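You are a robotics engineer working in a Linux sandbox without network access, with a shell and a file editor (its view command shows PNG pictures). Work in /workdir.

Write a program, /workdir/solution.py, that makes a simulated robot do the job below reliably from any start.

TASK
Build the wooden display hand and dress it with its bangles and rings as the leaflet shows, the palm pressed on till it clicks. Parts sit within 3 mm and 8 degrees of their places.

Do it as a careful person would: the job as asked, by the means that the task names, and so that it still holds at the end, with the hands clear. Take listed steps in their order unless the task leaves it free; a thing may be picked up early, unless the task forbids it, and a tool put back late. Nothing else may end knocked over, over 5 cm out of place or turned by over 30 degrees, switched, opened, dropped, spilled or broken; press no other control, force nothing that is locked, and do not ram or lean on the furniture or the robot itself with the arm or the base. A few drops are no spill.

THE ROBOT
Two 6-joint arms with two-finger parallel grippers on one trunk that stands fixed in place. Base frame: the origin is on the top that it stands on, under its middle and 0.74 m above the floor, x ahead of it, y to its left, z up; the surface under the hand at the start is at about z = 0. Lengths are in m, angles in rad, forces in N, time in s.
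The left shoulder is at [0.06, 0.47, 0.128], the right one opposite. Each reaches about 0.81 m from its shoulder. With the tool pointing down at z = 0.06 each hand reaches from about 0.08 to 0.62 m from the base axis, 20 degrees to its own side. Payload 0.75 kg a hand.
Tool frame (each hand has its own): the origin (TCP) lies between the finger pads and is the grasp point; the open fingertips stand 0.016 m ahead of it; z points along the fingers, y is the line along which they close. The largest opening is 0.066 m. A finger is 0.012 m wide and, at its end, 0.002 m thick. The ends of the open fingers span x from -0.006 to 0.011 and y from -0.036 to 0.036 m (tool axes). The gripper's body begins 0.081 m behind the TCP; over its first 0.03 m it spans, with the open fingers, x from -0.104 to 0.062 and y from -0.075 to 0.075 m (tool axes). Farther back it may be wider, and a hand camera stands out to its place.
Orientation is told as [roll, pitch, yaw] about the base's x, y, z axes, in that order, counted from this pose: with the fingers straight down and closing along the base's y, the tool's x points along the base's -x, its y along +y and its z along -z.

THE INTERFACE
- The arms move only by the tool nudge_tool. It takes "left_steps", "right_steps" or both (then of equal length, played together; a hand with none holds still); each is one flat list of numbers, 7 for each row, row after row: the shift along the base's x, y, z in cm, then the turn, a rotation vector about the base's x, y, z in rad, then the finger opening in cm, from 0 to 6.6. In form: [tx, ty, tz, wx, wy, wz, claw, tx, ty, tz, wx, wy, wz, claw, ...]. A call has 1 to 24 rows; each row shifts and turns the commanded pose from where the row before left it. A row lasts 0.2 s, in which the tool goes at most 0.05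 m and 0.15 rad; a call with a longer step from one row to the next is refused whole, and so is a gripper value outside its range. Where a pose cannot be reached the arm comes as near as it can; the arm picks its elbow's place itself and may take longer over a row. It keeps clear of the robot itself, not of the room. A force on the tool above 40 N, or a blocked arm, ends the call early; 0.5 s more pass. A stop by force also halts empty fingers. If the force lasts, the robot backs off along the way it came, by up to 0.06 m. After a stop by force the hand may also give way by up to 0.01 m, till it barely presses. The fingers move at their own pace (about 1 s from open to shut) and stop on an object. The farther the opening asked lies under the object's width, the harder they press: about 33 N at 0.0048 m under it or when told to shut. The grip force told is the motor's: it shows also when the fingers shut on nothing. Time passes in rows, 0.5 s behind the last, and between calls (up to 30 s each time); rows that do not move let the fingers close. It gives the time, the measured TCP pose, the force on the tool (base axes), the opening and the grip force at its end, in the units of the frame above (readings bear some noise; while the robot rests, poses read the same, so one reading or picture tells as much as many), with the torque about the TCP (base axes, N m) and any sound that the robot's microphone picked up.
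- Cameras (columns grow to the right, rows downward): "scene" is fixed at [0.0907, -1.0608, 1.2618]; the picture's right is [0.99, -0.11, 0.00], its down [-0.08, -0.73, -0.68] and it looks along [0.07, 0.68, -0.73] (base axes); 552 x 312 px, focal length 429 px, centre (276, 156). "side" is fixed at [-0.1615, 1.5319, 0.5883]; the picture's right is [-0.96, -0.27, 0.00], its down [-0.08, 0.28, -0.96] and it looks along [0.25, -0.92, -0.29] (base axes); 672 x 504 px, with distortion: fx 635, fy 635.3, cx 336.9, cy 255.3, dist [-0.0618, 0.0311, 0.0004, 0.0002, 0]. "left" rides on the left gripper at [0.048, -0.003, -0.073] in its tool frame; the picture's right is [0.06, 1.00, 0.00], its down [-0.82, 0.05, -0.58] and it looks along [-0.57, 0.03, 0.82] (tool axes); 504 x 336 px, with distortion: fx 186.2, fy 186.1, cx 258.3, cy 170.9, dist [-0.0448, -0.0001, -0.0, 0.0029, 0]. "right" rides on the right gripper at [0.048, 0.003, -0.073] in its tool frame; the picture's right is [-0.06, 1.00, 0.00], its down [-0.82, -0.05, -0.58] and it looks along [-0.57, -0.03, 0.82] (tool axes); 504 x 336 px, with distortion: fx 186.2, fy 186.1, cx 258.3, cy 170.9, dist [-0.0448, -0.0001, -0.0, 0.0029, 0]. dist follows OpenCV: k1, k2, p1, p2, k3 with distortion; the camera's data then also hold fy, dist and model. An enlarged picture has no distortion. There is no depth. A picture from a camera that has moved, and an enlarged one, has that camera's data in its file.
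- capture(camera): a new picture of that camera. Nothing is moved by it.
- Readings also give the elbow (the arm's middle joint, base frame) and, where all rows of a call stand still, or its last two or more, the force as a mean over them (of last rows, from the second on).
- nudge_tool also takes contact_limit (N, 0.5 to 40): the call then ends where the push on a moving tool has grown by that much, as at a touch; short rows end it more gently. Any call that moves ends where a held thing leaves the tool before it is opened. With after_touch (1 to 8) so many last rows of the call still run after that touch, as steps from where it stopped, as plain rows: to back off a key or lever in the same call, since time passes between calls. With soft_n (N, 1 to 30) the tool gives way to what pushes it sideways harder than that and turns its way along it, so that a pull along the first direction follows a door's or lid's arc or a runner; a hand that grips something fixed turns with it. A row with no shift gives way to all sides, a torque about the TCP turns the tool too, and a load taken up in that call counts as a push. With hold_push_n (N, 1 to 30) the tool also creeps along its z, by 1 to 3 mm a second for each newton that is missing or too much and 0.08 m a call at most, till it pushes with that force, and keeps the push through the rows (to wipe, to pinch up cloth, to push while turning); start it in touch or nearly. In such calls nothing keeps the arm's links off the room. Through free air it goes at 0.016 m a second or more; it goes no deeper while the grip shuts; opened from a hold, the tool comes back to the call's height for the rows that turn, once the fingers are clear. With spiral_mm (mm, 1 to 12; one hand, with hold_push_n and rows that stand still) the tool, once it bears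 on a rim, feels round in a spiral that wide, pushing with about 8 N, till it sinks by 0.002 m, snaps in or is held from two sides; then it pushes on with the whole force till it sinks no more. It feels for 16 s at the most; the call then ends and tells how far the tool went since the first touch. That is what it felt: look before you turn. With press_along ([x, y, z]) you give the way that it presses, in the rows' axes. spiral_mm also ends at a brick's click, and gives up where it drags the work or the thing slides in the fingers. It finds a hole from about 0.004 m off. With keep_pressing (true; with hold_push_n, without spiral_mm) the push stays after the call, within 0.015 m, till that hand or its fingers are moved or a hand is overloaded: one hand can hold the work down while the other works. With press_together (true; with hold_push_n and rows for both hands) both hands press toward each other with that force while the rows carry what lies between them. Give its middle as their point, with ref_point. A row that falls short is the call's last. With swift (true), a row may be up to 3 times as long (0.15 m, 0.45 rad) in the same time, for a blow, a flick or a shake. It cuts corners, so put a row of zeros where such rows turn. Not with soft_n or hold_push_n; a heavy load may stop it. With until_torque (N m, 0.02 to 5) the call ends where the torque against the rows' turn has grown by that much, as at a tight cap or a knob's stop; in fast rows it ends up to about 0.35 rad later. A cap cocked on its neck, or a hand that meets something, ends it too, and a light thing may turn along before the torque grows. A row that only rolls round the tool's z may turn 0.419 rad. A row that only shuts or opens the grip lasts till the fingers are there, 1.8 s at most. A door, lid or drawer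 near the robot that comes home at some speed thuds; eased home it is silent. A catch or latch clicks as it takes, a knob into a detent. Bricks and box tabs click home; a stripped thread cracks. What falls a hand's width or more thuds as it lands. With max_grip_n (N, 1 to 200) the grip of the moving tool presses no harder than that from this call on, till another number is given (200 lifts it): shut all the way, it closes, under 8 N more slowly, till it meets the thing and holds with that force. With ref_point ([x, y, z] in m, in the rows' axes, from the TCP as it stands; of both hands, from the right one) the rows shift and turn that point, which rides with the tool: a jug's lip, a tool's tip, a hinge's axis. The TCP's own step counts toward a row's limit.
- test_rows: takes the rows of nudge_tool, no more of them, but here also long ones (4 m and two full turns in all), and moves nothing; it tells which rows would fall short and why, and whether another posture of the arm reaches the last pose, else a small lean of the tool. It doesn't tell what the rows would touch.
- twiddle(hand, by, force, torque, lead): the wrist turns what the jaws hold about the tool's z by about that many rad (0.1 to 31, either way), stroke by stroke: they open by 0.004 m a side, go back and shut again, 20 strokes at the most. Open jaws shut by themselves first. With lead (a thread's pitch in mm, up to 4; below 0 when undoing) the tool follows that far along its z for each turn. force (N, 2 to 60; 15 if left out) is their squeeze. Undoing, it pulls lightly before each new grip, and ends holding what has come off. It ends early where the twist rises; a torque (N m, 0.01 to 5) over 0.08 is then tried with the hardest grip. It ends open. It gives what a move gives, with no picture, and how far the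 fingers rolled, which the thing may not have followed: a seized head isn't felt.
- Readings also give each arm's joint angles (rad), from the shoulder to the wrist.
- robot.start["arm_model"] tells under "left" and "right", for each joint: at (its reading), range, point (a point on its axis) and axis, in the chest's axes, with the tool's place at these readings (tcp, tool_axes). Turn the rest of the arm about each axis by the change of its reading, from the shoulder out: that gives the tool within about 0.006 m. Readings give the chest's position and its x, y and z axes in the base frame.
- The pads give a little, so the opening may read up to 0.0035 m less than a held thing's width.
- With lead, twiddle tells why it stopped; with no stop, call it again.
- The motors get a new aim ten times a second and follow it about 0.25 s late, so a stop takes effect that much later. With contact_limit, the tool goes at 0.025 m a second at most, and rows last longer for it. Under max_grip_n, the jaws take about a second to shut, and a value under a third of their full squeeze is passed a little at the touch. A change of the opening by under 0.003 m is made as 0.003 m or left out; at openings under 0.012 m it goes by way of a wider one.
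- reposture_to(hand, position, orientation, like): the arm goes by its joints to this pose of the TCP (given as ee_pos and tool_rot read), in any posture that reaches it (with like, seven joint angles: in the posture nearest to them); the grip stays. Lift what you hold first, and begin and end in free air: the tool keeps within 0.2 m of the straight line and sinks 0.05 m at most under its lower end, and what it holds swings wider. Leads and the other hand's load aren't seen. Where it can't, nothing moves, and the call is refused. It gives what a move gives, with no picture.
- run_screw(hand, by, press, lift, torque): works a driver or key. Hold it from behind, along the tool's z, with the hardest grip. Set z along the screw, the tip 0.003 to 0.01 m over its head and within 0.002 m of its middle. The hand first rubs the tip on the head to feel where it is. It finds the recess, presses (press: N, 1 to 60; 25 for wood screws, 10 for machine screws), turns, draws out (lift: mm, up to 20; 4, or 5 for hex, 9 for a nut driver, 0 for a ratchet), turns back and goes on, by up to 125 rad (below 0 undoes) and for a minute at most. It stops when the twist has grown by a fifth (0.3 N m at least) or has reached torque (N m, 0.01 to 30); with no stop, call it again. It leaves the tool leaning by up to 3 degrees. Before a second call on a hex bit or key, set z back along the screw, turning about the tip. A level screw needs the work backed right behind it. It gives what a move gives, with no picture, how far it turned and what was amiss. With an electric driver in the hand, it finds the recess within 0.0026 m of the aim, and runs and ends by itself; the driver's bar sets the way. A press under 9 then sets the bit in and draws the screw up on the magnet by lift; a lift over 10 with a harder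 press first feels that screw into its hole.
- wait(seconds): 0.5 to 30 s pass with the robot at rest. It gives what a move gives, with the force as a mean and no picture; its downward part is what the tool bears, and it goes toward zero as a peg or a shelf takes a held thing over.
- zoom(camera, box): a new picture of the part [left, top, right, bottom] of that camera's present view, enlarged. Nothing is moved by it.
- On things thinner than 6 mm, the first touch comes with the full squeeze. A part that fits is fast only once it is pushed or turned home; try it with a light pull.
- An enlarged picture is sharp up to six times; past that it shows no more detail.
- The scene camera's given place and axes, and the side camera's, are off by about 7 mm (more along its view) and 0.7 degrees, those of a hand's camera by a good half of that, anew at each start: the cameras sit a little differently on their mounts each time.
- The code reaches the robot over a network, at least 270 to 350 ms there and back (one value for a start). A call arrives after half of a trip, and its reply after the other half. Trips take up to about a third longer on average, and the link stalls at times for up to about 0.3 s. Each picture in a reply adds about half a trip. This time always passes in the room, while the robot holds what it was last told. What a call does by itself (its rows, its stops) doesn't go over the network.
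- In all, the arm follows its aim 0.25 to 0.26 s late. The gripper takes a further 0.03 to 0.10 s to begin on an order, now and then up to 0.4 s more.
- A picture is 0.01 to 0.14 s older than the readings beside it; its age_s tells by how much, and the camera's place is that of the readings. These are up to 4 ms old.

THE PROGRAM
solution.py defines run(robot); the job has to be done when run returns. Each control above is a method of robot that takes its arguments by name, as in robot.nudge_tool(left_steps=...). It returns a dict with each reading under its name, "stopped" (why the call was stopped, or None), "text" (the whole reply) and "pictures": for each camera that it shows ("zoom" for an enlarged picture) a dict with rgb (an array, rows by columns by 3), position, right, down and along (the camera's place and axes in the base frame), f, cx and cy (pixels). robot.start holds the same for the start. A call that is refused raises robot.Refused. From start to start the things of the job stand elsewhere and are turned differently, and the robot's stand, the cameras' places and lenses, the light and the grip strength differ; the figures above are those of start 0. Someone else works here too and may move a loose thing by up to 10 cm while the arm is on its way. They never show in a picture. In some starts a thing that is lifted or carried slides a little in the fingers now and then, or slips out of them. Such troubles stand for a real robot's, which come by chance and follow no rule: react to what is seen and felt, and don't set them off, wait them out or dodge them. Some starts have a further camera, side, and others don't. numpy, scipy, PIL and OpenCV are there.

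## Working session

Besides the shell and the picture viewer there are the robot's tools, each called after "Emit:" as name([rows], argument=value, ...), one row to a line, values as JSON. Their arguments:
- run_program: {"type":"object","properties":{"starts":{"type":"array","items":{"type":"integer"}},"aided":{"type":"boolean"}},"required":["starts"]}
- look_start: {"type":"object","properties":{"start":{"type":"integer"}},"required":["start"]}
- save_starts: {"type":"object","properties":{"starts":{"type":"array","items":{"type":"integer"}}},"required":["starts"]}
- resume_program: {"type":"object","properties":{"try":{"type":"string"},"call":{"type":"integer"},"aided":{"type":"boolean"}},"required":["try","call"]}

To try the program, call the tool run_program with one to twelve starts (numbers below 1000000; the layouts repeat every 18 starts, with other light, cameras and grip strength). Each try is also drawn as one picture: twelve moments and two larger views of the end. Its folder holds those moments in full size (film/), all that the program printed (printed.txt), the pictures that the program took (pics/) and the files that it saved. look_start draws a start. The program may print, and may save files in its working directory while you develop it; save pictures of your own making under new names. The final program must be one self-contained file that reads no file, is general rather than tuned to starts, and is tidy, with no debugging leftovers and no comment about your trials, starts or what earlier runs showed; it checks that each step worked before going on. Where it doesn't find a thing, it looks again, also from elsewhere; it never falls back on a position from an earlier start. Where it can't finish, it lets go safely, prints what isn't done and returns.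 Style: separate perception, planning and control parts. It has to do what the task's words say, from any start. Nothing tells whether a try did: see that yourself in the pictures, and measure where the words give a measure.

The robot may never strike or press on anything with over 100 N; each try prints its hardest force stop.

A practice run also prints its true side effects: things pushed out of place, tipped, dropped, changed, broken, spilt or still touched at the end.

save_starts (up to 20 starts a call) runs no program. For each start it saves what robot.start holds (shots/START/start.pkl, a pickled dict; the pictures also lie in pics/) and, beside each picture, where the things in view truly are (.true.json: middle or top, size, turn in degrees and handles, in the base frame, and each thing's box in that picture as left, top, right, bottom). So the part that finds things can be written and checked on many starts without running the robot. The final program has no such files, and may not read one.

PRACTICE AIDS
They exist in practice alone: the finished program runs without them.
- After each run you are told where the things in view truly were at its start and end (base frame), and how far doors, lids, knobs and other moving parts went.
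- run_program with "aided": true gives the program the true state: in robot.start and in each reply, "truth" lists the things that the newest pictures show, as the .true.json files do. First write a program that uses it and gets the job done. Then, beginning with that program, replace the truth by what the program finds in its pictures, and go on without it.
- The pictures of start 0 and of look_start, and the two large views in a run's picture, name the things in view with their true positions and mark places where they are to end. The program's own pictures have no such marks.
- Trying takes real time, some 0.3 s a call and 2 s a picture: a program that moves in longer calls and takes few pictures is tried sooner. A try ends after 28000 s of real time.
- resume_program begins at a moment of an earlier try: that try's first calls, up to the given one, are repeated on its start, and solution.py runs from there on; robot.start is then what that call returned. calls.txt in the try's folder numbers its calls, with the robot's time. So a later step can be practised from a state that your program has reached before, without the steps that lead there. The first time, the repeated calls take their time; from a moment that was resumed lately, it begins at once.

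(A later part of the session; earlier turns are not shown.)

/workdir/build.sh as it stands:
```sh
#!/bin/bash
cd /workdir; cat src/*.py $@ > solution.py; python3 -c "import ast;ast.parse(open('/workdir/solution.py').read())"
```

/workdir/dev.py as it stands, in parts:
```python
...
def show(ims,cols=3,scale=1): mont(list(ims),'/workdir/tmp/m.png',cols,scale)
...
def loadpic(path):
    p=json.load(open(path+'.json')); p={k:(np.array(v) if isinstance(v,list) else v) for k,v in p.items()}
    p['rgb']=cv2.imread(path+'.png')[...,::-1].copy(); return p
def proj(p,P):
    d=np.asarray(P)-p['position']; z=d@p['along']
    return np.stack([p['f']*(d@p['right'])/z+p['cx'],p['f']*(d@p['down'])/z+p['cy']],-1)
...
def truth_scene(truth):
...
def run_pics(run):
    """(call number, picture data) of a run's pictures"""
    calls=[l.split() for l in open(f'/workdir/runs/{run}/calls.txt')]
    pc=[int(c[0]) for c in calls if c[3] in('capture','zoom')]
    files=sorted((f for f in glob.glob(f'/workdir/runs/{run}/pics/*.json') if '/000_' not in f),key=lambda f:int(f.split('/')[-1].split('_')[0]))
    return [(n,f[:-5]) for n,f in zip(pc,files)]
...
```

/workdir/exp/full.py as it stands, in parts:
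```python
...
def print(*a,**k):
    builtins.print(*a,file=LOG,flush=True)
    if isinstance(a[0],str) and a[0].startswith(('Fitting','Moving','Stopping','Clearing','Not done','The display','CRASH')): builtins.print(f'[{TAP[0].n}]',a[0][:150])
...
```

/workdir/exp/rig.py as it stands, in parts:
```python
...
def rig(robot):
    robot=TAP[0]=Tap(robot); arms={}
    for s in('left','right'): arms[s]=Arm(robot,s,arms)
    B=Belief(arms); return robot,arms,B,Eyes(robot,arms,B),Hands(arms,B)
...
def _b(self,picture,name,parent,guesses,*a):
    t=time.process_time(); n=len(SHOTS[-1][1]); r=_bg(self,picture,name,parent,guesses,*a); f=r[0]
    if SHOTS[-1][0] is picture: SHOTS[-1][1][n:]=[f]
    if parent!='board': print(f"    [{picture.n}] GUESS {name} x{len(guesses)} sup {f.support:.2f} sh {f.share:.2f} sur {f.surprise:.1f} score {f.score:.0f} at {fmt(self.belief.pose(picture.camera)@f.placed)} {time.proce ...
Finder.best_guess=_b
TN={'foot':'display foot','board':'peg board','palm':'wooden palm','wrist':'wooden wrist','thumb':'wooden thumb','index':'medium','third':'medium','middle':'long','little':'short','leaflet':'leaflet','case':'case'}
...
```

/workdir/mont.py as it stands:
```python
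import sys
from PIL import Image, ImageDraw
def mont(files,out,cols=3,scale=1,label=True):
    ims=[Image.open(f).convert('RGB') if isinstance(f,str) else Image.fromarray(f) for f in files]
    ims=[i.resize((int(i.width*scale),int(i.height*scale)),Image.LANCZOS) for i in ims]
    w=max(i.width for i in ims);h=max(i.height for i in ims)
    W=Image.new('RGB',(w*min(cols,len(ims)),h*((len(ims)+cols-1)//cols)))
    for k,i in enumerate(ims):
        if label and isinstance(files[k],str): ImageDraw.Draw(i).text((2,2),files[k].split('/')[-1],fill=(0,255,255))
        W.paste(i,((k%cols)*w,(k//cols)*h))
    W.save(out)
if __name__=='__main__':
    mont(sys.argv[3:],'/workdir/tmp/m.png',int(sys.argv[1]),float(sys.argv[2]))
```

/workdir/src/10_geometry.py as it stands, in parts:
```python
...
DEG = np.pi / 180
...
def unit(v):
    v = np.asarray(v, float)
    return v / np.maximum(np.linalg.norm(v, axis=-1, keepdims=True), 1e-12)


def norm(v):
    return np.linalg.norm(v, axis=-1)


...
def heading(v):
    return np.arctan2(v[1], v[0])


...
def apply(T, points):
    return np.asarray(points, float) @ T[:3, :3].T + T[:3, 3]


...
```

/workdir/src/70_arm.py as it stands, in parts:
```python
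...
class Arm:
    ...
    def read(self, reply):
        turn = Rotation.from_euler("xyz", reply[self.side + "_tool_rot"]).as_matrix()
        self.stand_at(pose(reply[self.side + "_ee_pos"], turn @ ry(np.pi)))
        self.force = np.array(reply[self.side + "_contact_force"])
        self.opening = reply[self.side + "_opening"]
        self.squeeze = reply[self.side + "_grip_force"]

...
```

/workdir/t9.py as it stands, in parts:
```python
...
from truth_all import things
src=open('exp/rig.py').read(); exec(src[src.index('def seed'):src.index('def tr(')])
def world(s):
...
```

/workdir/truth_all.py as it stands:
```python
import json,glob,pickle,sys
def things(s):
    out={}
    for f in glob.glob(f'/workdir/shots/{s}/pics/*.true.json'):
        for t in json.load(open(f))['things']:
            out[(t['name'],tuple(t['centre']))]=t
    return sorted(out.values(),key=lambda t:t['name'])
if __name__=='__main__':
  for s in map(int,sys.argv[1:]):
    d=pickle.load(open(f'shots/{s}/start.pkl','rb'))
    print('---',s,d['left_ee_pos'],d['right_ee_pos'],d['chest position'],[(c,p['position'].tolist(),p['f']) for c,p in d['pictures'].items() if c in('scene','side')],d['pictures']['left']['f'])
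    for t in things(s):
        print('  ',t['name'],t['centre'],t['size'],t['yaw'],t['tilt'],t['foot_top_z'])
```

```bash
cd /workdir && tail -32 runs/020_start4/log.txt | cut -c1-170
```

```text
  [29] 57s r reach.go.travel rows 9 F [2.5 7.  7.7] lead [ -9 -19  -6   6   8  -9] op 66.0/0
    [30] r palm: ok sup 0.91 sh 0.66 sur 1.2 d [0.2 0.6 0.2] -> [ 106.5 -164.2   18.6] [94.6 -9.1 -8.1]
    [30] r red bangle: ok sup 0.99 sh 0.63 sur 1.5 d [-1.  -0.2 -1.2] -> [ 250.2 -293.2    0.4] [-0.1 -0.1  0. ]
    [30] r white bangle: ok sup 1.00 sh 0.55 sur 2.2 d [ 1.4 -0.9  2.5] -> [384.4 -40.5   4.1] [ 0.1 -0.9  0. ]
    [30] r green bangle: ok sup 1.00 sh 1.00 sur 1.6 d [ 0.7 -0.1  0.8] -> [ 509.8 -191.8   -0.2] [ 0. -0.  0.]
    [30] GUESS leaflet x60 sup 0.45 sh 0.85 sur 2.7 score 62 at [ 440.5 -293.5    8.9] [ -3.7  -1.7 -93.1] 1.0s
  [31] 64s l reach.go.travel rows 17 F [ 1.3 -0.9  2.8] lead [-6 -3  3  3  9 -1] op 66.0/0
    [32] l board: ok sup 0.94 sh 1.00 sur 3.1 d [ 6.6 -7.1 -1.8] -> [247.8 390.8   0.1] [ -0.1   0.1 -85.8]
Traceback (most recent call last):
  File "solution.py", line 2305, in run
    try: _run(TAP[0])
         ~~~~^^^^^^^^
  File "solution.py", line 2168, in run
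    job.run()
    ~~~~~~~^^
  File "solution.py", line 2045, in run
    self.scout.survey()
    ~~~~~~~~~~~~~~~~~^^
  File "solution.py", line 2296, in _su
    _survey(self); print('SURVEYED',TAP[0].n,[f"{n} {(self.belief.middle(n)[:2]*1e3).round()} {heading(self.belief.pose(n)[:3,0])/DEG:.0f}" for n in self.belief.things() 
    ~~~~~~~^^^^^^
  File "solution.py", line 1806, in survey
    side = self.read_board()
  File "solution.py", line 1793, in read_board
    if side and self.finder.read_board(side):
                ~~~~~~~~~~~~~~~~~~~~~~^^^^^^
  File "solution.py", line 1023, in read_board
    fits = [[self.best_guess(picture, name, "board", [hole], play)[0] for hole in holes] for name in FINGERS]
             ~~~~~~~~~~~~~~~~~~~~~~~~~~~~~~~~~~~~~~~~~~~~~~~~~~~~~^^^
TypeError: 'NoneType' object is not subscriptable

CRASH TypeError("'NoneType' object is not subscriptable")
```

```bash
cd /workdir && python3 - <<'E'
s=open('exp/rig.py').read()
s=s.replace('''{time.process_time()-t:.1f}s"); return r''','''{time.process_time()-t:.1f}s")
    return r''')
open('exp/rig.py','w').write(s)
E
./build.sh exp/rig.py exp/full.py
```

```text
(no output)
```

Emit:
run_program(starts=[4,9,1], aided=true)

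```text
start 4: the program ran to its end; ended at 1128 s after 646 calls; force stops 0; side effects: none; picture: runs/021_start4/film.png
truly, at the start (base frame, m): display foot middle [0.284, 0.135, 0.06], turned 26.0 degrees; wooden wrist middle [0.054, -0.096, 0.038], turned -174.0 degrees; resin bangle middle [0.239, -0.295, 0.008], turned 58.0 degrees; resin bangle middle [0.375, -0.046, 0.008], turned 154.0 degrees; resin bangle middle [0.5, -0.198, 0.008], turned 145.0 degrees; wooden thumb middle [0.345, 0.472, 0.032], turned 150.0 degrees; medium wooden finger middle [0.278, 0.473, 0.049], turned -87.0 degrees; long wooden finger middle [0.283, 0.387, 0.056], turned -87.0 degrees; medium wooden finger middle [0.288, 0.301, 0.049], turned -87.0 degrees; short wooden finger middle [0.281, 0.43, 0.041], turned -87.0 degrees; band ring middle [0.224, 0.384, 0.023], turned -87.0 degrees; band ring middle [0.228, 0.314, 0.023], turned -87.0 degrees; band ring middle [0.22, 0.454, 0.023], turned -87.0 degrees; wooden palm middle [0.076, -0.208, 0.015], turned -11.0 degrees; peg board middle [0.249, 0.385, 0.012], turned -87.0 degrees; leaflet middle [0.632, 0.41, 0.133], turned -91.0 degrees
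truly, at the end (base frame, m): display foot middle [0.208, 0.037, 0.06], turned 92.0 degrees; wooden wrist middle [0.208, 0.036, 0.058], turned 175.0 degrees; resin bangle middle [0.207, 0.038, 0.028], turned 135.0 degrees; resin bangle middle [0.208, 0.037, 0.043], turned 174.0 degrees; resin bangle middle [0.207, 0.036, 0.058], turned -166.0 degrees; wooden thumb middle [0.211, -0.037, 0.172], turned 178.0 degrees; medium wooden finger middle [0.209, 0.002, 0.211], turned -92.0 degrees; long wooden finger middle [0.208, 0.025, 0.221], turned -88.0 degrees; medium wooden finger middle [0.208, 0.048, 0.211], turned -87.0 degrees; short wooden finger middle [0.206, 0.071, 0.2], turned -87.0 degrees; band ring middle [0.209, 0.002, 0.189], turned 107.0 degrees; band ring middle [0.208, 0.049, 0.189], turned -72.0 degrees; band ring middle [0.208, 0.048, 0.198], turned 76.0 degrees; wooden palm middle [0.209, 0.023, 0.141], turned 92.0 degrees; peg board middle [0.248, 0.386, 0.012], turned -87.0 degrees; leaflet middle [0.632, 0.41, 0.133], turned -91.0 degrees
[102] Moving the foot: the foot is not where it was.
[646] The display hand is built and dressed.

start 9: the program ran to its end; ended at 1466 s after 1001 calls; force stops 0; side effects: none; picture: runs/021_start9/film.png
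truly, at the start (base frame, m): display foot middle [0.442, -0.006, 0.06], turned 18.0 degrees; wooden wrist middle [0.122, -0.28, 0.038], turned -91.0 degrees; resin bangle middle [0.248, -0.396, 0.008], turned 40.0 degrees; resin bangle middle [0.282, -0.238, 0.008], turned 174.0 degrees; resin bangle middle [0.476, -0.311, 0.008], turned 141.0 degrees; wooden thumb middle [0.385, 0.131, 0.032], turned 44.0 degrees; medium wooden finger middle [0.284, 0.339, 0.049], turned -92.0 degrees; long wooden finger middle [0.281, 0.253, 0.056], turned -92.0 degrees; medium wooden finger middle [0.278, 0.167, 0.049], turned -92.0 degrees; short wooden finger middle [0.282, 0.296, 0.041], turned -92.0 degrees; band ring middle [0.222, 0.255, 0.023], turned -92.0 degrees; band ring middle [0.22, 0.185, 0.023], turned -92.0 degrees; band ring middle [0.224, 0.325, 0.023], turned -92.0 degrees; wooden palm middle [0.256, -0.032, 0.015], turned 45.0 degrees; leaflet middle [0.537, 0.369, 0.133], turned -89.0 degrees; peg board middle [0.247, 0.254, 0.012], turned -92.0 degrees
truly, at the end (base frame, m): display foot middle [0.443, -0.005, 0.06], turned 22.0 degrees; wooden wrist middle [0.444, -0.006, 0.058], turned 139.0 degrees; resin bangle middle [0.444, -0.006, 0.028], turned 2.0 degrees; resin bangle middle [0.444, -0.004, 0.043], turned -147.0 degrees; resin bangle middle [0.444, -0.004, 0.058], turned 162.0 degrees; wooden thumb middle [0.385, 0.131, 0.032], turned 44.0 degrees; medium wooden finger middle [0.284, 0.339, 0.049], turned -92.0 degrees; long wooden finger middle [0.281, 0.253, 0.056], turned -92.0 degrees; medium wooden finger middle [0.278, 0.167, 0.049], turned -92.0 degrees; short wooden finger middle [0.282, 0.296, 0.041], turned -92.0 degrees;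 band ring middle [0.222, 0.255, 0.023], turned -92.0 degrees; band ring middle [0.22, 0.185, 0.023], turned -92.0 degrees; band ring middle [0.224, 0.325, 0.023], turned -92.0 degrees; wooden palm middle [0.199, -0.157, 0.015], turned -88.0 degrees; leaflet middle [0.537, 0.369, 0.133], turned -89.0 degrees; peg board middle [0.247, 0.254, 0.012], turned -92.0 degrees
[463] Fitting the palm: the palm did not go on.
[566] Fitting the palm: the palm did not go on.
[682] Fitting the palm: the palm did not go on.
[783] Fitting the palm: the palm did not go on.
[902] Fitting the palm: the palm did not go on.
[990] Fitting the palm: the palm did not go on.
[998] Stopping: the palm could not be fitted.
[1001] Not done: palm, thumb, index, middle, third, little, gold ring, silver ring, blue ring.

start 1: the program ran to its end; ended at 807 s after 436 calls; force stops 0; side effects: none; picture: runs/021_start1/film.png
truly, at the start (base frame, m): display foot middle [0.351, 0.036, 0.06], turned 15.0 degrees; wooden wrist middle [0.184, -0.035, 0.038], turned -27.0 degrees; resin bangle middle [0.181, -0.344, 0.008], turned 95.0 degrees; resin bangle middle [0.182, -0.195, 0.008], turned -2.0 degrees; resin bangle middle [0.566, -0.181, 0.008], turned -139.0 degrees; wooden thumb middle [0.396, 0.196, 0.032], turned 31.0 degrees; medium wooden finger middle [0.275, 0.348, 0.049], turned -73.0 degrees; long wooden finger middle [0.3, 0.266, 0.056], turned -73.0 degrees; medium wooden finger middle [0.325, 0.183, 0.049], turned -73.0 degrees; short wooden finger middle [0.288, 0.307, 0.041], turned -73.0 degrees; band ring middle [0.244, 0.249, 0.023], turned -73.0 degrees; band ring middle [0.264, 0.182, 0.023], turned -73.0 degrees; band ring middle [0.223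, 0.316, 0.023], turned -73.0 degrees; wooden palm middle [0.381, -0.104, 0.015], turned -14.0 degrees; necklace case middle [0.66, -0.44, 0.053], turned -87.0 degrees; leaflet middle [0.584, 0.372, 0.133], turned -97.0 degrees
truly, at the end (base frame, m): display foot middle [0.348, 0.034, 0.06], turned 33.0 degrees; wooden wrist middle [0.348, 0.035, 0.058], turned -9.0 degrees; resin bangle middle [0.349, 0.034, 0.028], turned 7.0 degrees; resin bangle middle [0.182, -0.195, 0.008], turned -2.0 degrees; resin bangle middle [0.545, -0.097, 0.008], turned -138.0 degrees; wooden thumb middle [0.396, 0.196, 0.032], turned 31.0 degrees; medium wooden finger middle [0.275, 0.348, 0.049], turned -73.0 degrees; long wooden finger middle [0.3, 0.266, 0.056], turned -73.0 degrees; medium wooden finger middle [0.325, 0.183, 0.049], turned -73.0 degrees; band ring middle [0.264, 0.182, 0.023], turned -73.0 degrees; band ring middle [0.223, 0.316, 0.023], turned -73.0 degrees; wooden palm middle [0.381, -0.104, 0.015], turned -14.0 degrees; peg board middle [0.268, 0.256, 0.012], turned -73.0 degrees; leaflet middle [0.584, 0.372, 0.133], turned -97.0 degrees; necklace case middle [0.66, -0.44, 0.053], turned -87.0 degrees
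[287] Fitting the white bangle: the jaws did not close on the white bangle.
[307] Fitting the white bangle: the jaws did not close on the white bangle.
[324] Fitting the white bangle: the jaws did not close on the white bangle.
[346] Fitting the white bangle: the jaws did not close on the white bangle.
[365] Fitting the white bangle: the jaws did not close on the white bangle.
[382] Fitting the white bangle: the jaws did not close on the white bangle.
[397] Fitting the white bangle: the jaws did not close on the white bangle.
[416] Fitting the white bangle: the jaws did not close on the white bangle.
[433] Fitting the white bangle: the white bangle is not where it was.
[433] Stopping: the white bangle could not be fitted.
[436] Not done: white bangle, green bangle, palm, thumb, index, middle, third, little, gold ring, silver ring, blue ring.
```

```bash
cd /workdir; for s in 4 9 1; do echo "--- $s"; grep -E "SURVEYED|SLID|DONE|Moving" runs/021_start$s/log.txt | cut -c1-330 | sed 's/TRUE.*//' ; done
```

```text
--- 4
SURVEYED 40 ['foot [286. 139.] 27', 'board [247. 389.] -86', 'red bangle [ 249. -294.] 0', 'white bangle [382. -41.] 0', 'palm [  83. -209.] -10', 'wrist [ 59. -97.] 0', 'green bangle [ 509. -191.] 0', 'leaflet [603. 420.] -91', 'thumb [342. 478.] -0'] [-0.74, -0.11, 0.48] [-86, 0, 86, -43, 0, 70, -70]
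SLIDE left [287. 139.] 27 -> [280.  80.] 177 tilt 12 8
SLID [287.  87.] 177
SLIDE left [262.  89.] 53 -> [280.  80.] 177 tilt 12 9
SLID [288.  86.] 176
SLIDE left [263.  88.] 58 -> [280.  80.] 177 tilt 12 10
SLID [277.  84.] 176
SLIDE left [268.  85.] 69 -> [280.  80.] 177 tilt 12 11
Moving the foot: the foot is not where it was.
SLIDE left [195.  66.] 67 -> [240.  40.] -173 tilt 12 11
SLID [240.  43.] -174
DONE wrist [0.1 0.  1.3] 1.1 
DONE red bangle [ 0.6  1.1 -0. ] 0.2 
DONE white bangle [ 1.  -0.1 -0. ] 0.4 
DONE green bangle [-0.3  0.  -0.2] 0.4 
DONE palm [0.6 0.3 1.2] 0.1 
DONE thumb [0.2 1.4 1.2] 4.5 
DONE index [-0.1 -0.3  0.5] 2.2 
DONE middle [-0.2  0.2  0.2] 0.9 
DONE third [-0.2  0.1  0.3] 0.5 
DONE little [0.1 0.  0.2] 0.4 
DONE gold ring [ 0.6  0.2 -0.8] 1.6 
DONE silver ring [ 0.5 -0.1 -0. ] 0.8 
DONE blue ring [ 0.3  0.6 -0.6] 0.7 
--- 9
SURVEYED 28 ['board [250. 249.] -92', 'palm [257. -38.] 44', 'red bangle [ 244. -396.] -0', 'white bangle [ 281. -247.] -0', 'wrist [ 120. -288.] -0', 'green bangle [ 476. -319.] 0', 'foot [444. -12.] 16', 'leaflet [518. 362.] -90', 'thumb [389. 125.] 0'] [-0.72, -0.11, 0.27] [-86, 0, 86, -43, 0, 70, -70]
SLIDE right [444. -12.] 16 -> [440.  -0.] 91 tilt 25 8
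SLID [440.  -5.] 92
SLIDE right [442. -13.] 18 -> [440.  -0.] 91 tilt 25 9
SLID [442.  -5.] 91
SLIDE right [443. -12.] 18 -> [440.  -0.] 91 tilt 25 10
SLID [442.  -0.] 92
SLIDE right [443. -12.] 18 -> [440.  -0.] 91 tilt 25 11
SLID [442.  -3.] 91
SLIDE right [443. -12.] 18 -> [440.  -0.] 91 tilt 25 11
SLID [442.  -4.] 91
SLIDE right [443. -12.] 19 -> [440.  -0.] 91 tilt 25 11
SLID [442.  -3.] 91
DONE wrist [ 0.3 -0.9  1.2] 0.9 
DONE red bangle [0.4 0.5 0.7] 0.5 
DONE white bangle [-0.   0.5  0.1] 0.2 
DONE green bangle [ 1.1  0.4 -0.2] 0.1 
SLIDE right [444. -12.] 20 -> [440.  -0.] 95 tilt 25 8
SLID [443.  -2.] 94
--- 1
SURVEYED 77 ['board [268. 255.] -73', 'palm [ 382. -106.] -14', 'red bangle [ 179. -347.] 0', 'white bangle [-159.  -80.] -0', 'wrist [184. -39.] -0', 'foot [351.  34.] 16', 'case [-159.  596.] 135', 'green bangle [ 182. -196.] -0', 'leaflet [561. 373.] -97', 'thumb [397. 195.] 0'] [-0.11, -0.01, 0.32] [-86, 0, 86, -43, 0, 70, -
SLIDE left [351.  34.] 16 -> [351.  34.] 76 tilt 0 8
SLID [353.  37.] 75
SLIDE right [352.  31.] 18 -> [351.  34.] 76 tilt 12 9
SLID [350.  36.] 75
SLIDE left [350.  33.] 20 -> [351.  34.] 76 tilt 0 10
SLID [351.  34.] 75
SLIDE left [350.  34.] 20 -> [351.  34.] 76 tilt 0 11
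SLID [350.  36.] 74
SLIDE right [348.  31.] 28 -> [351.  34.] 76 tilt 12 11
SLID [349.  35.] 75
SLIDE right [348.  32.] 29 -> [351.  34.] 76 tilt 12 11
SLID [349.  37.] 75
DONE wrist [-0.3  1.2  1.7] 1.3 
DONE red bangle [ 0.4 -1.1  0.8] 0.6 
```

View /workdir/runs/021_start4/film.png

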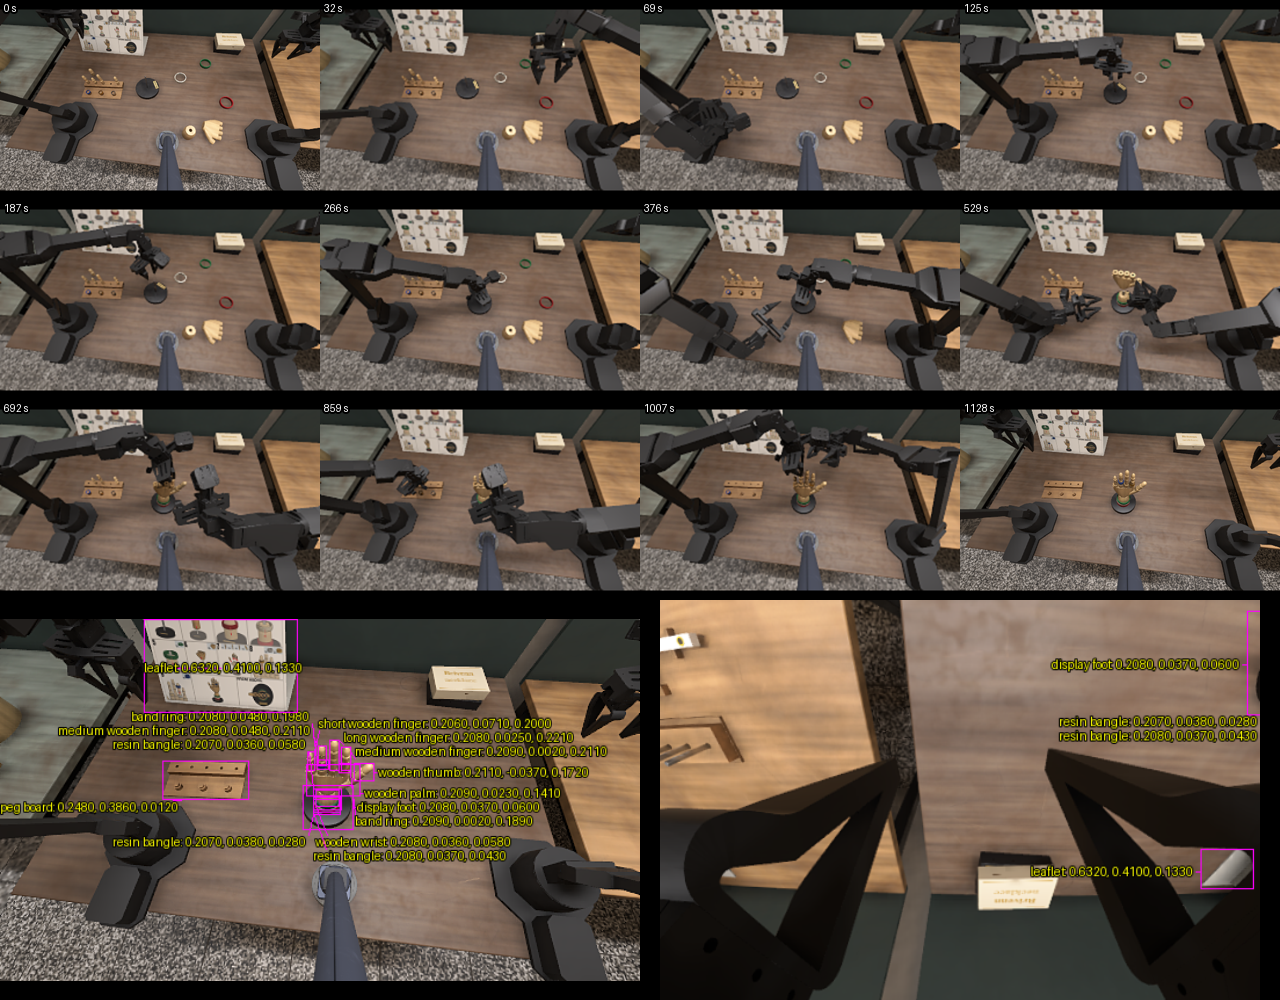

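```bash
cd /workdir && grep -n "SLIDE\|SLID " runs/021_start1/log.txt | head -12; awk '/SLIDE/{n++} n==4' runs/021_start1/log.txt | head -24 | cut -c1-150; echo; awk '/SLIDE/{n++} n==3' runs/021_start4/log.txt | head -40 | cut -c1-150; ls exp; grep -n "foot" exp/e4.py | head -20
```

```text
168:SLIDE left [351.  34.] 16 -> [351.  34.] 76 tilt 0 8
188:SLID [353.  37.] 75
197:SLIDE right [352.  31.] 18 -> [351.  34.] 76 tilt 12 9
214:SLID [350.  36.] 75
223:SLIDE left [350.  33.] 20 -> [351.  34.] 76 tilt 0 10
241:SLID [351.  34.] 75
250:SLIDE left [350.  34.] 20 -> [351.  34.] 76 tilt 0 11
267:SLID [350.  36.] 74
276:SLIDE right [348.  31.] 28 -> [351.  34.] 76 tilt 12 11
291:SLID [349.  35.] 75
300:SLIDE right [348.  32.] 29 -> [351.  34.] 76 tilt 12 11
317:SLID [349.  37.] 75
SLIDE left [350.  34.] 20 -> [351.  34.] 76 tilt 0 11
  [142] 279s l reach.go.travel rows 13 F [-5.   7.6 -1.3] lead [ -2  -6 -17   1   4   2] op 45.0/0
    [143] l foot: ok sup 0.99 sh 0.99 sur 1.4 d [-0.1  1.3 -0.4] -> [348.6  35.6   0.1] [-0.1 -0.1 20.4]
  [144] 282s l slide.grasp.line rows 4 F [ 11.  -15.2   2.4] lead [ -1 -43  -7   1   0  -4] op 30.0/0
    [145] l foot: ok sup 0.97 sh 0.92 sur 0.9 d [ 0.1 -0.2  0. ] -> [348.6  35.7   0.1] [-0.1 -0.1 20.6]
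  [146] 283s l slide.grasp.settle rows 2 F [ 2.4 -2.8  4.3] lead [ -1   0 -11  -1   4   1] op 30.0/0
  [147] 284s l slide.grasp.settle rows 2 F [ 1.9 -2.8  4. ] lead [-1 -4 -4  1 -1  1] op 30.0/0
  [148] 289s l slide.grasp.line rows 17 F [ 1.6 -2.7  4.5] lead [ 1 -8  4 -1 -8 -8] op 30.0/0
  [149] 290s l slide.grasp.settle rows 2 F [-1.3  1.9  2.1] lead [ 0 -6 -3 -2 -1 -3] op 30.0/0
  [150] 291s l slide.grasp.settle rows 2 F [-1.6  4.  -4.2] lead [ -3 -46  -3   0  -6  -1] op 30.0/0
  [151] 292s l slide.grasp.settle rows 2 F [-0.3  0.2  2.8] lead [-3 -6 -2  2  2 -5] op 30.0/0
  [152] 294s l slide.grasp.grip rows 1 F [-0.9  0.1  3.5] lead [-3 -8 -3  4  5 -2] op 4.9/30
  [153] 295s l _sl.slide.bear rows 2 F [ -4.1   5.1 -16.2] lead [  1 -57 -19   0   0   1] op 4.9/31
  [154] 301s l _sl.slide.travel rows 24 F [  9.  -13.3  -7.9] lead [  1 -60 -22   2   3 -27] op 11.0/30
  [155] 302s l _sl.slide.bear rows 2 F [ 1.8 -4.2 -0.3] lead [  1 -15  -7   0   1  -4] op 10.9/30
  [156] 303s l slide.let_go.grip rows 1 F [ 3.4 -6.7  1.3] lead [ -1 -16  -7   5   0  -6] op 40.9/0
  [157] 307s l slide.let_go.line rows 14 F [-9.9 14.6 -5.5] lead [  0  -3 -22   4   6  -1] op 40.9/0
SLID [350.  36.] 74
  [158] 309s l withdraw.go.travel rows 4 F [-10.8  16.5  -7.4] lead [ -1  -3 -26   5   9  -4] op 40.9/0
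  [159] 311s l reach.go.travel rows 8 F [12.2 -4.6  3.8] lead [ -1 -35  -5  -3  -6  -5] op 65.9/0
    [160] l board: NO sup 0.83 sh 0.65 sur 0.7 d [ 0.3 -0.2  0.8] -> [268.3 255.4  -0.2] [ -0.1  -0.1 -73.4]
    [160] l palm: NO sup 0.92 sh 0.10 sur 0.8 d [-0.8  2.   1.8] -> [405.7 -64.9  19. ] [ 94.5 -11.7 -10.8]
    [160] l white bangle: NO sup 0.68 sh 0.73 sur 2.2 d [-4.3  9.9 -1.3] -> [-158.1  -80.    -2.1] [ 0.  -0.2 -0. ]
    [160] l wrist: ok sup 1.00 sh 0.57 sur 0.7 d [-2.3  0.3  0.6] -> [183.6 -38.2  -0.2] [-0.2 -0.1 -0.2]

SLIDE left [263.  88.] 58 -> [280.  80.] 177 tilt 12 10
  [83] 187s l reach.go.travel rows 18 F [ 0.1 -2.2  3.9] lead [  9  -1  -3 -12  -6  10] op 44.6/0
    [84] l foot: ok sup 0.99 sh 1.00 sur 0.9 d [-1.   0.  -0.7] -> [262.7  87.4   0.1] [-0.1 -0.1 58. ]
  [85] 190s l slide.grasp.line rows 4 F [ 1.5 -0.3  4.4] lead [  4   0  -1 -13  -3  14] op 29.7/0
    [86] l foot: ok sup 0.99 sh 0.95 sur 0.5 d [-0.4  0.2  0.1] -> [262.5  87.2   0.1] [-0.1 -0.1 58. ]
  [87] 192s l slide.grasp.settle rows 2 F [ 0.7 -0.4  4. ] lead [  5  -1  -5 -11   2  15] op 29.7/0
  [88] 193s l slide.grasp.settle rows 2 F [ 1.1 -0.8  3.6] lead [  5   1  -6 -11  -1  15] op 29.7/0
  [89] 198s l slide.grasp.line rows 18 F [ 1.3 -1.5  5.2] lead [ 2  0 -5 -9  1 10] op 29.7/0
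  [90] 199s l slide.grasp.grip rows 1 F [0.7 1.  5.8] lead [ 3  0 -6 -9  4 12] op 5.0/32
  [91] 200s l _sl.slide.bear rows 2 F [  0.8  -0.6 -15.5] lead [  5 -50 -18 -12  -4   4] op 5.0/31
  [92] 206s l _sl.slide.travel rows 24 F [-9.8 15.  -1. ] lead [  8  -4 -26   7  -3 -18] op 12.2/31
  [93] 212s l _sl.slide.travel rows 23 F [-9.9 19.9  0.9] lead [  2  -5 -25  13 -16 -15] op 8.9/30
  [94] 213s l _sl.slide.bear rows 2 F [ 2.  -4.8  5. ] lead [  3 -12  -4   1   0  -3] op 8.6/31
  [95] 215s l slide.let_go.grip rows 1 F [ 1.9 -4.4  1.9] lead [  3 -11  -7   5   1   2] op 38.6/0
  [96] 218s l slide.let_go.line rows 14 F [ 0.4  0.8 -5.7] lead [  1 -34 -21   3   4  -1] op 38.6/0
SLID [277.  84.] 176
  [97] 220s l withdraw.go.travel rows 5 F [ 0.1  0.2 -5.3] lead [  3 -34 -19  -1   6   6] op 38.6/0
  [98] 223s l reach.go.travel rows 6 F [ 1.3 -6.3  0.1] lead [  2 -29  -9   9   1  11] op 65.7/0
    [99] l board: ok sup 1.00 sh 0.38 sur 0.8 d [ 0.6  1.3 -0.6] -> [247.1 388.8   0.2] [ -0.3   0.1 -85.9]
    [99] l red bangle: ok sup 1.00 sh 1.00 sur 0.9 d [ 0.3 -0.4  1. ] -> [ 249.5 -295.1    0.3] [ 0.1 -0.1  0. ]
    [99] l white bangle: NO sup 0.80 sh 0.94 sur 3.4 d [ 0.2 -0.7  1.2] -> [382.8 -41.7   2.5] [-0. -1.  0.]
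    [99] l green bangle: ok sup 1.00 sh 0.17 sur 1.6 d [-0.3 -0.7  0. ] -> [ 509.  -192.1   -0. ] [0.1 0.1 0. ]
    [100] GUESS foot x24 sup 1.00 sh 1.00 sur 1.4 score 681 at [268.2  85.    0.1] [-0.2 -0.  68.8] 0.5s
    [100] l foot: ok sup 0.99 sh 1.00 sur 0.3 d [-0.  0.  0.] -> [268.   85.1   0. ] [-0.2 -0.  68.7]
e1.py
e2.py
e3.py
e4.py
e5.py
e6.py
e7.py
e8.py
full.py
rig.py
simple.py
14:                for n in ('foot','board','palm','wrist',*BANGLES): E.confirm(p,n)
```

```bash
cd /workdir
grep -E "GUESS (red|white|green|case)" runs/021_start1/log.txt | awk '$0 ~ /sup (0\.[6-9]|1\.0)/' | head -12 | cut -c1-150; python3 - <<'E'
from dev import *
from truth_all import things
P=[]
for s in range(18):
    T=things(s); S=truth_scene(T)
    f=[M for _,M,n in S if n=='display foot'][0]
    g=sorted((round((norm(apply(M,sh.corners)[:,:2]-f[:2,3]).min()-.066)*1e3),n.split()[-1]) for sh,M,n in S if n!='display foot')
    P+=[t['centre'][:2] for t in T if t['name'] not in('leaflet','necklace case')]
    print(s,(f[:2,3]*1e3).round(),round(heading(f[:3,0])/DEG),g[:3])
P=np.array(P); print(P.min(0),P.max(0))
E
```

```text
    [9] GUESS red bangle x1 sup 0.73 sh 1.00 sur 1.2 score 419 at [ 182.  -196.9   -0.6] [0.1 0.1 0.5] 0.0s
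    [10] GUESS white bangle x1 sup 1.00 sh 0.65 sur 1.1 score 744 at [ 179.4 -345.5   -1.3] [ 0.  -0.1  0.1] 0.0s
    [44] GUESS case x24 sup 0.88 sh 1.00 sur 2.3 score 489 at [-163.7  598.     7.2] [  4.2  -1.5 134.9] 0.7s
    [68] GUESS green bangle x1 sup 0.87 sh 1.00 sur 0.6 score 474 at [-159.2  -79.3   -0.7] [ 0.1 -0.1 -0. ] 0.0s
    [273] GUESS red bangle x11 sup 1.00 sh 0.61 sur 2.9 score 364 at [349.1  32.4  21.3] [-0.5 -0.7 32.9] 0.2s
    [333] GUESS white bangle x1 sup 0.71 sh 1.00 sur 1.0 score 239 at [-154.1   24.3    0.8] [0.2 0.1 0. ] 0.1s
    [426] GUESS white bangle x1 sup 0.65 sh 1.00 sur 0.5 score 115 at [-166.1  245.9    0. ] [ 0. -0. -0.] 0.0s
    [430] GUESS white bangle x1 sup 1.00 sh 1.00 sur 0.6 score 488 at [ 568.3 -185.7   -0.2] [-0.1 -0.1 -0. ] 0.0s
0 [314.  21.] 60 [(63, 'bangle'), (90, 'bangle'), (90, 'ring')]
1 [351.  36.] 15 [(34, 'palm'), (75, 'finger'), (87, 'wrist')]
2 [ 250. -135.] 120 [(76, 'thumb'), (84, 'board'), (103, 'finger')]
3 [137.  81.] -85 [(32, 'palm'), (57, 'bangle'), (84, 'board')]
4 [284. 135.] 26 [(76, 'board'), (92, 'finger'), (102, 'bangle')]
5 [185. -65.] 97 [(54, 'wrist'), (60, 'palm'), (83, 'board')]
6 [185. -31.] -89 [(68, 'bangle'), (82, 'thumb'), (108, 'bangle')]
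7 [186. -62.] -91 [(71, 'wrist'), (80, 'thumb'), (110, 'board')]
8 [272. -22.] 114 [(52, 'board'), (63, 'thumb'), (73, 'finger')]
9 [442.  -6.] 18 [(51, 'palm'), (72, 'thumb'), (142, 'board')]
10 [251. -80.] -135 [(64, 'wrist'), (89, 'bangle'), (101, 'thumb')]
11 [404. -96.] -102 [(84, 'palm'), (125, 'board'), (129, 'thumb')]
12 [386.  25.] 146 [(89, 'wrist'), (103, 'bangle'), (108, 'finger')]
13 [ 219. -151.] 1 [(90, 'palm'), (108, 'bangle'), (131, 'board')]
14 [222. -59.] -165 [(51, 'thumb'), (71, 'board'), (74, 'bangle')]
15 [156.  36.] 7 [(79, 'finger'), (79, 'ring'), (91, 'wrist')]
16 [396. -50.] 14 [(40, 'palm'), (88, 'thumb'), (153, 'board')]
17 [354.  35.] -96 [(80, 'palm'), (86, 'wrist'), (97, 'finger')]
[-0.074 -0.506] [0.566 0.473]
```

```bash
cd /workdir && d=runs/021_start1; python3 mont.py 3 0.8 $d/v0009.png $d/v0044.png $d/v0068.png $d/v0333.png $d/v0426.png $d/v0430.png; sed -n 1,75p $d/log.txt | grep -v " ok sup\| NO sup" | cut -c1-125
```

```text
  [1] 1s l shift.line rows 3 F [-7.7  2.3 -9.2] lead [  2   7 -34  -2  14   1] op 66.0/0
  [2] 3s l park.go.travel rows 6 F [ 6.9 -2.5  5. ] lead [  7 -18  -6  -3   1   9] op 66.0/0
  [3] 5s r shift.line rows 3 F [-9.9 -0.6 -7.1] lead [  0  -3 -17   0   4  -1] op 66.0/0
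  [4] 7s r park.go.travel rows 6 F [ 8.1 -0.1  4.7] lead [  7 -22   3  -2   5  -1] op 66.0/0
    [5] GUESS leaflet x60 sup 0.95 sh 0.73 sur 3.9 score 303 at [602.8 388.2 -22.4] [ -3.2   1.5 -93.8] 0.7s
    [6] GUESS board x24 sup 1.00 sh 1.00 sur 1.2 score 750 at [277.3 248.    0.9] [ -1.8  -0.7 -70.6] 1.0s
    [7] GUESS leaflet x60 sup 0.45 sh 0.78 sur 1.1 score -105 at [ 526.1 -183.1   -5.6] [   2.3    0.3 -104.9] 0.7s
    [8] GUESS palm x24 sup 0.99 sh 0.90 sur 1.8 score 575 at [408.  -49.5  37.8] [ 97.  -11.6 -10.3] 1.1s
    [9] GUESS red bangle x1 sup 0.73 sh 1.00 sur 1.2 score 419 at [ 182.  -196.9   -0.6] [0.1 0.1 0.5] 0.0s
    [10] GUESS white bangle x1 sup 1.00 sh 0.65 sur 1.1 score 744 at [ 179.4 -345.5   -1.3] [ 0.  -0.1  0.1] 0.0s
    [11] GUESS green bangle x1 sup 0.08 sh 0.67 sur 1.2 score -757 at [ 194.2 -407.3   -0.1] [ 0.  0. -0.] 0.0s
  [12] 18s l reach.go.travel rows 13 F [-8.   9.5 -6.5] lead [  0  -4 -25  -5   6  -8] op 66.0/0
    [13] GUESS leaflet x60 sup 0.38 sh 0.61 sur 4.3 score -89 at [ 456.8 -339.6   40.3] [ -4.3  -4.9 -94.7] 1.2s
    [14] GUESS wrist x1 sup 0.99 sh 1.00 sur 1.7 score 641 at [188.  -31.6  -1.4] [ 0.1 -0.7 -0. ] 0.0s
  [15] 23s l reach.go.travel rows 9 F [ 6.9 -4.2  2.4] lead [  3 -36  -5   0 -10  -6] op 66.0/0
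    [16] GUESS leaflet x60 sup 0.60 sh 0.70 sur 3.7 score 201 at [657.7 -46.5 -26.8] [  4.2   2.9 -87.5] 1.9s
    [17] GUESS foot x24 sup 0.98 sh 1.00 sur 2.4 score 694 at [351.1  39.4  -1.7] [ 0.6 -0.2 16.9] 0.6s
    [18] GUESS green bangle x1 sup 0.08 sh 0.74 sur 0.5 score -753 at [298.3 117.3   0.1] [-0. -0.  0.] 0.0s
  [19] 30s l reach.go.travel rows 9 F [ 7.8 -9.1  2.8] lead [ -2 -35  -2   1   7  -1] op 66.0/0
    [20] GUESS leaflet x60 sup 0.00 sh 0.02 sur 0.0 score -inf at [ 520. -450.   -0.] [   0.    0. -105.] 1.1s
    [21] GUESS green bangle x1 sup 0.17 sh 1.00 sur 0.6 score -581 at [493.7 206.3  -0.4] [-0.   0.1 -0. ] 0.0s
  [22] 36s r reach.go.travel rows 10 F [4.8 1.3 3.5] lead [  2 -12  -1   7   4  -3] op 66.0/0
    [23] GUESS leaflet x60 sup 0.00 sh 0.04 sur 0.0 score -inf at [ 520. -450.   -0.] [  -0.   -0. -105.] 1.4s
  [24] 40s l reach.go.travel rows 7 F [ 4.3 -7.9  3.7] lead [ -9 -28   0  -5  -3 -13] op 66.0/0
    [25] GUESS leaflet x60 sup 0.00 sh 0.00 sur 0.0 score -inf at [ 520. -450.   -0.] [  -0.   -0. -105.] 0.1s
    [26] GUESS green bangle x1 sup 0.51 sh 1.00 sur 0.7 score -44 at [-141.9  234.2    0.3] [-0.  0. -0.] 0.0s
  [27] 44s l reach.go.travel rows 7 F [-5.1  6.8 -4.4] lead [  2  -5 -16   0  -7   2] op 66.0/0
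    [28] GUESS leaflet x60 sup 0.41 sh 0.60 sur 2.3 score -58 at [ 461.5 -481.7    4.6] [  4.6   0.9 -94.3] 1.4s
  [29] 49s l reach.go.travel rows 10 F [ 2.5 -2.1 -1.3] lead [  6 -25 -10   1 -10   3] op 66.0/0
    [30] GUESS leaflet x60 sup 0.97 sh 0.64 sur 2.4 score 341 at [580.3 375.    6.8] [ -2.    2.6 -96.5] 1.3s
  [31] 54s r reach.go.travel rows 11 F [ -3.1 -10.6  -6.7] lead [ -2  -4 -13   9  -5  -2] op 66.0/0
    [32] GUESS leaflet x60 sup 0.00 sh 0.00 sur 0.0 score -inf at [ 520. -450.   -0.] [  -0.   -0. -105.] 0.4s
    [33] GUESS green bangle x1 sup 0.52 sh 1.00 sur 0.8 score -14 at [-143.6  -66.8   -1. ] [ 0.   0.1 -0. ] 0.0s
    [34] GUESS green bangle x1 sup 0.34 sh 0.95 sur 1.6 score -158 at [539.1 286.6   0.6] [ 0.  -0.1 -0. ] 0.0s
  [35] 59s l reach.go.travel rows 9 F [-4.   1.5 -1.3] lead [ 1 -3 -7  4  3 -1] op 66.0/0
    [36] GUESS leaflet x60 sup 0.00 sh 0.00 sur 0.0 score -inf at [ 520. -450.   -0.] [   0.    0. -105.] 0.7s
  [37] 64s r reach.go.travel rows 15 F [9.9 4.4 5.5] lead [ -9 -26  -4  -7   1  -9] op 66.0/0
```

View /workdir/tmp/m.png

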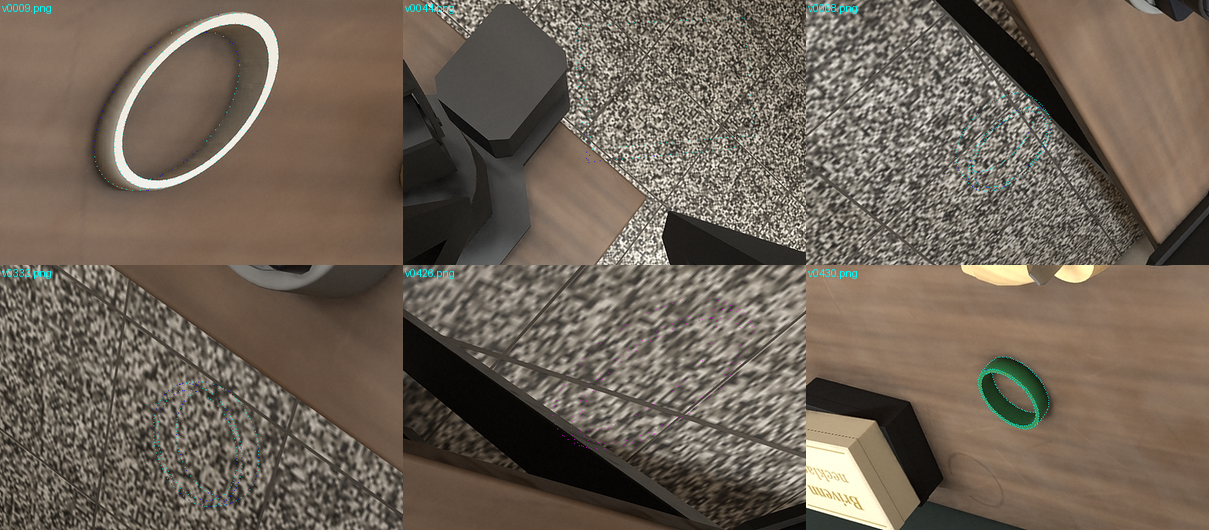

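```bash
cd /workdir && python3 - <<'E'
from dev import *
ims=[]
for n,f in run_pics('021_start1'):
    if n>70: break
    p=loadpic(f)
    if 'dist' not in p: continue
    P=np.array([.566,-.181,.008]); d=P-p['position']
    if d@p['along']<0.05: continue
    u=proj(p,P)
    if 0<u[0]<504 and 0<u[1]<336:
        im=p['rgb'].copy(); cv2.circle(im,tuple(u.astype(int)),35,(255,0,255),1); cv2.putText(im,f"{n} el {-unit(d)[2]:.2f}",(5,30),0,0.7,(255,255,0),2); ims.append(im)
print(len(ims)); show(ims[:6],3,0.8)
E
```

```text
13
```

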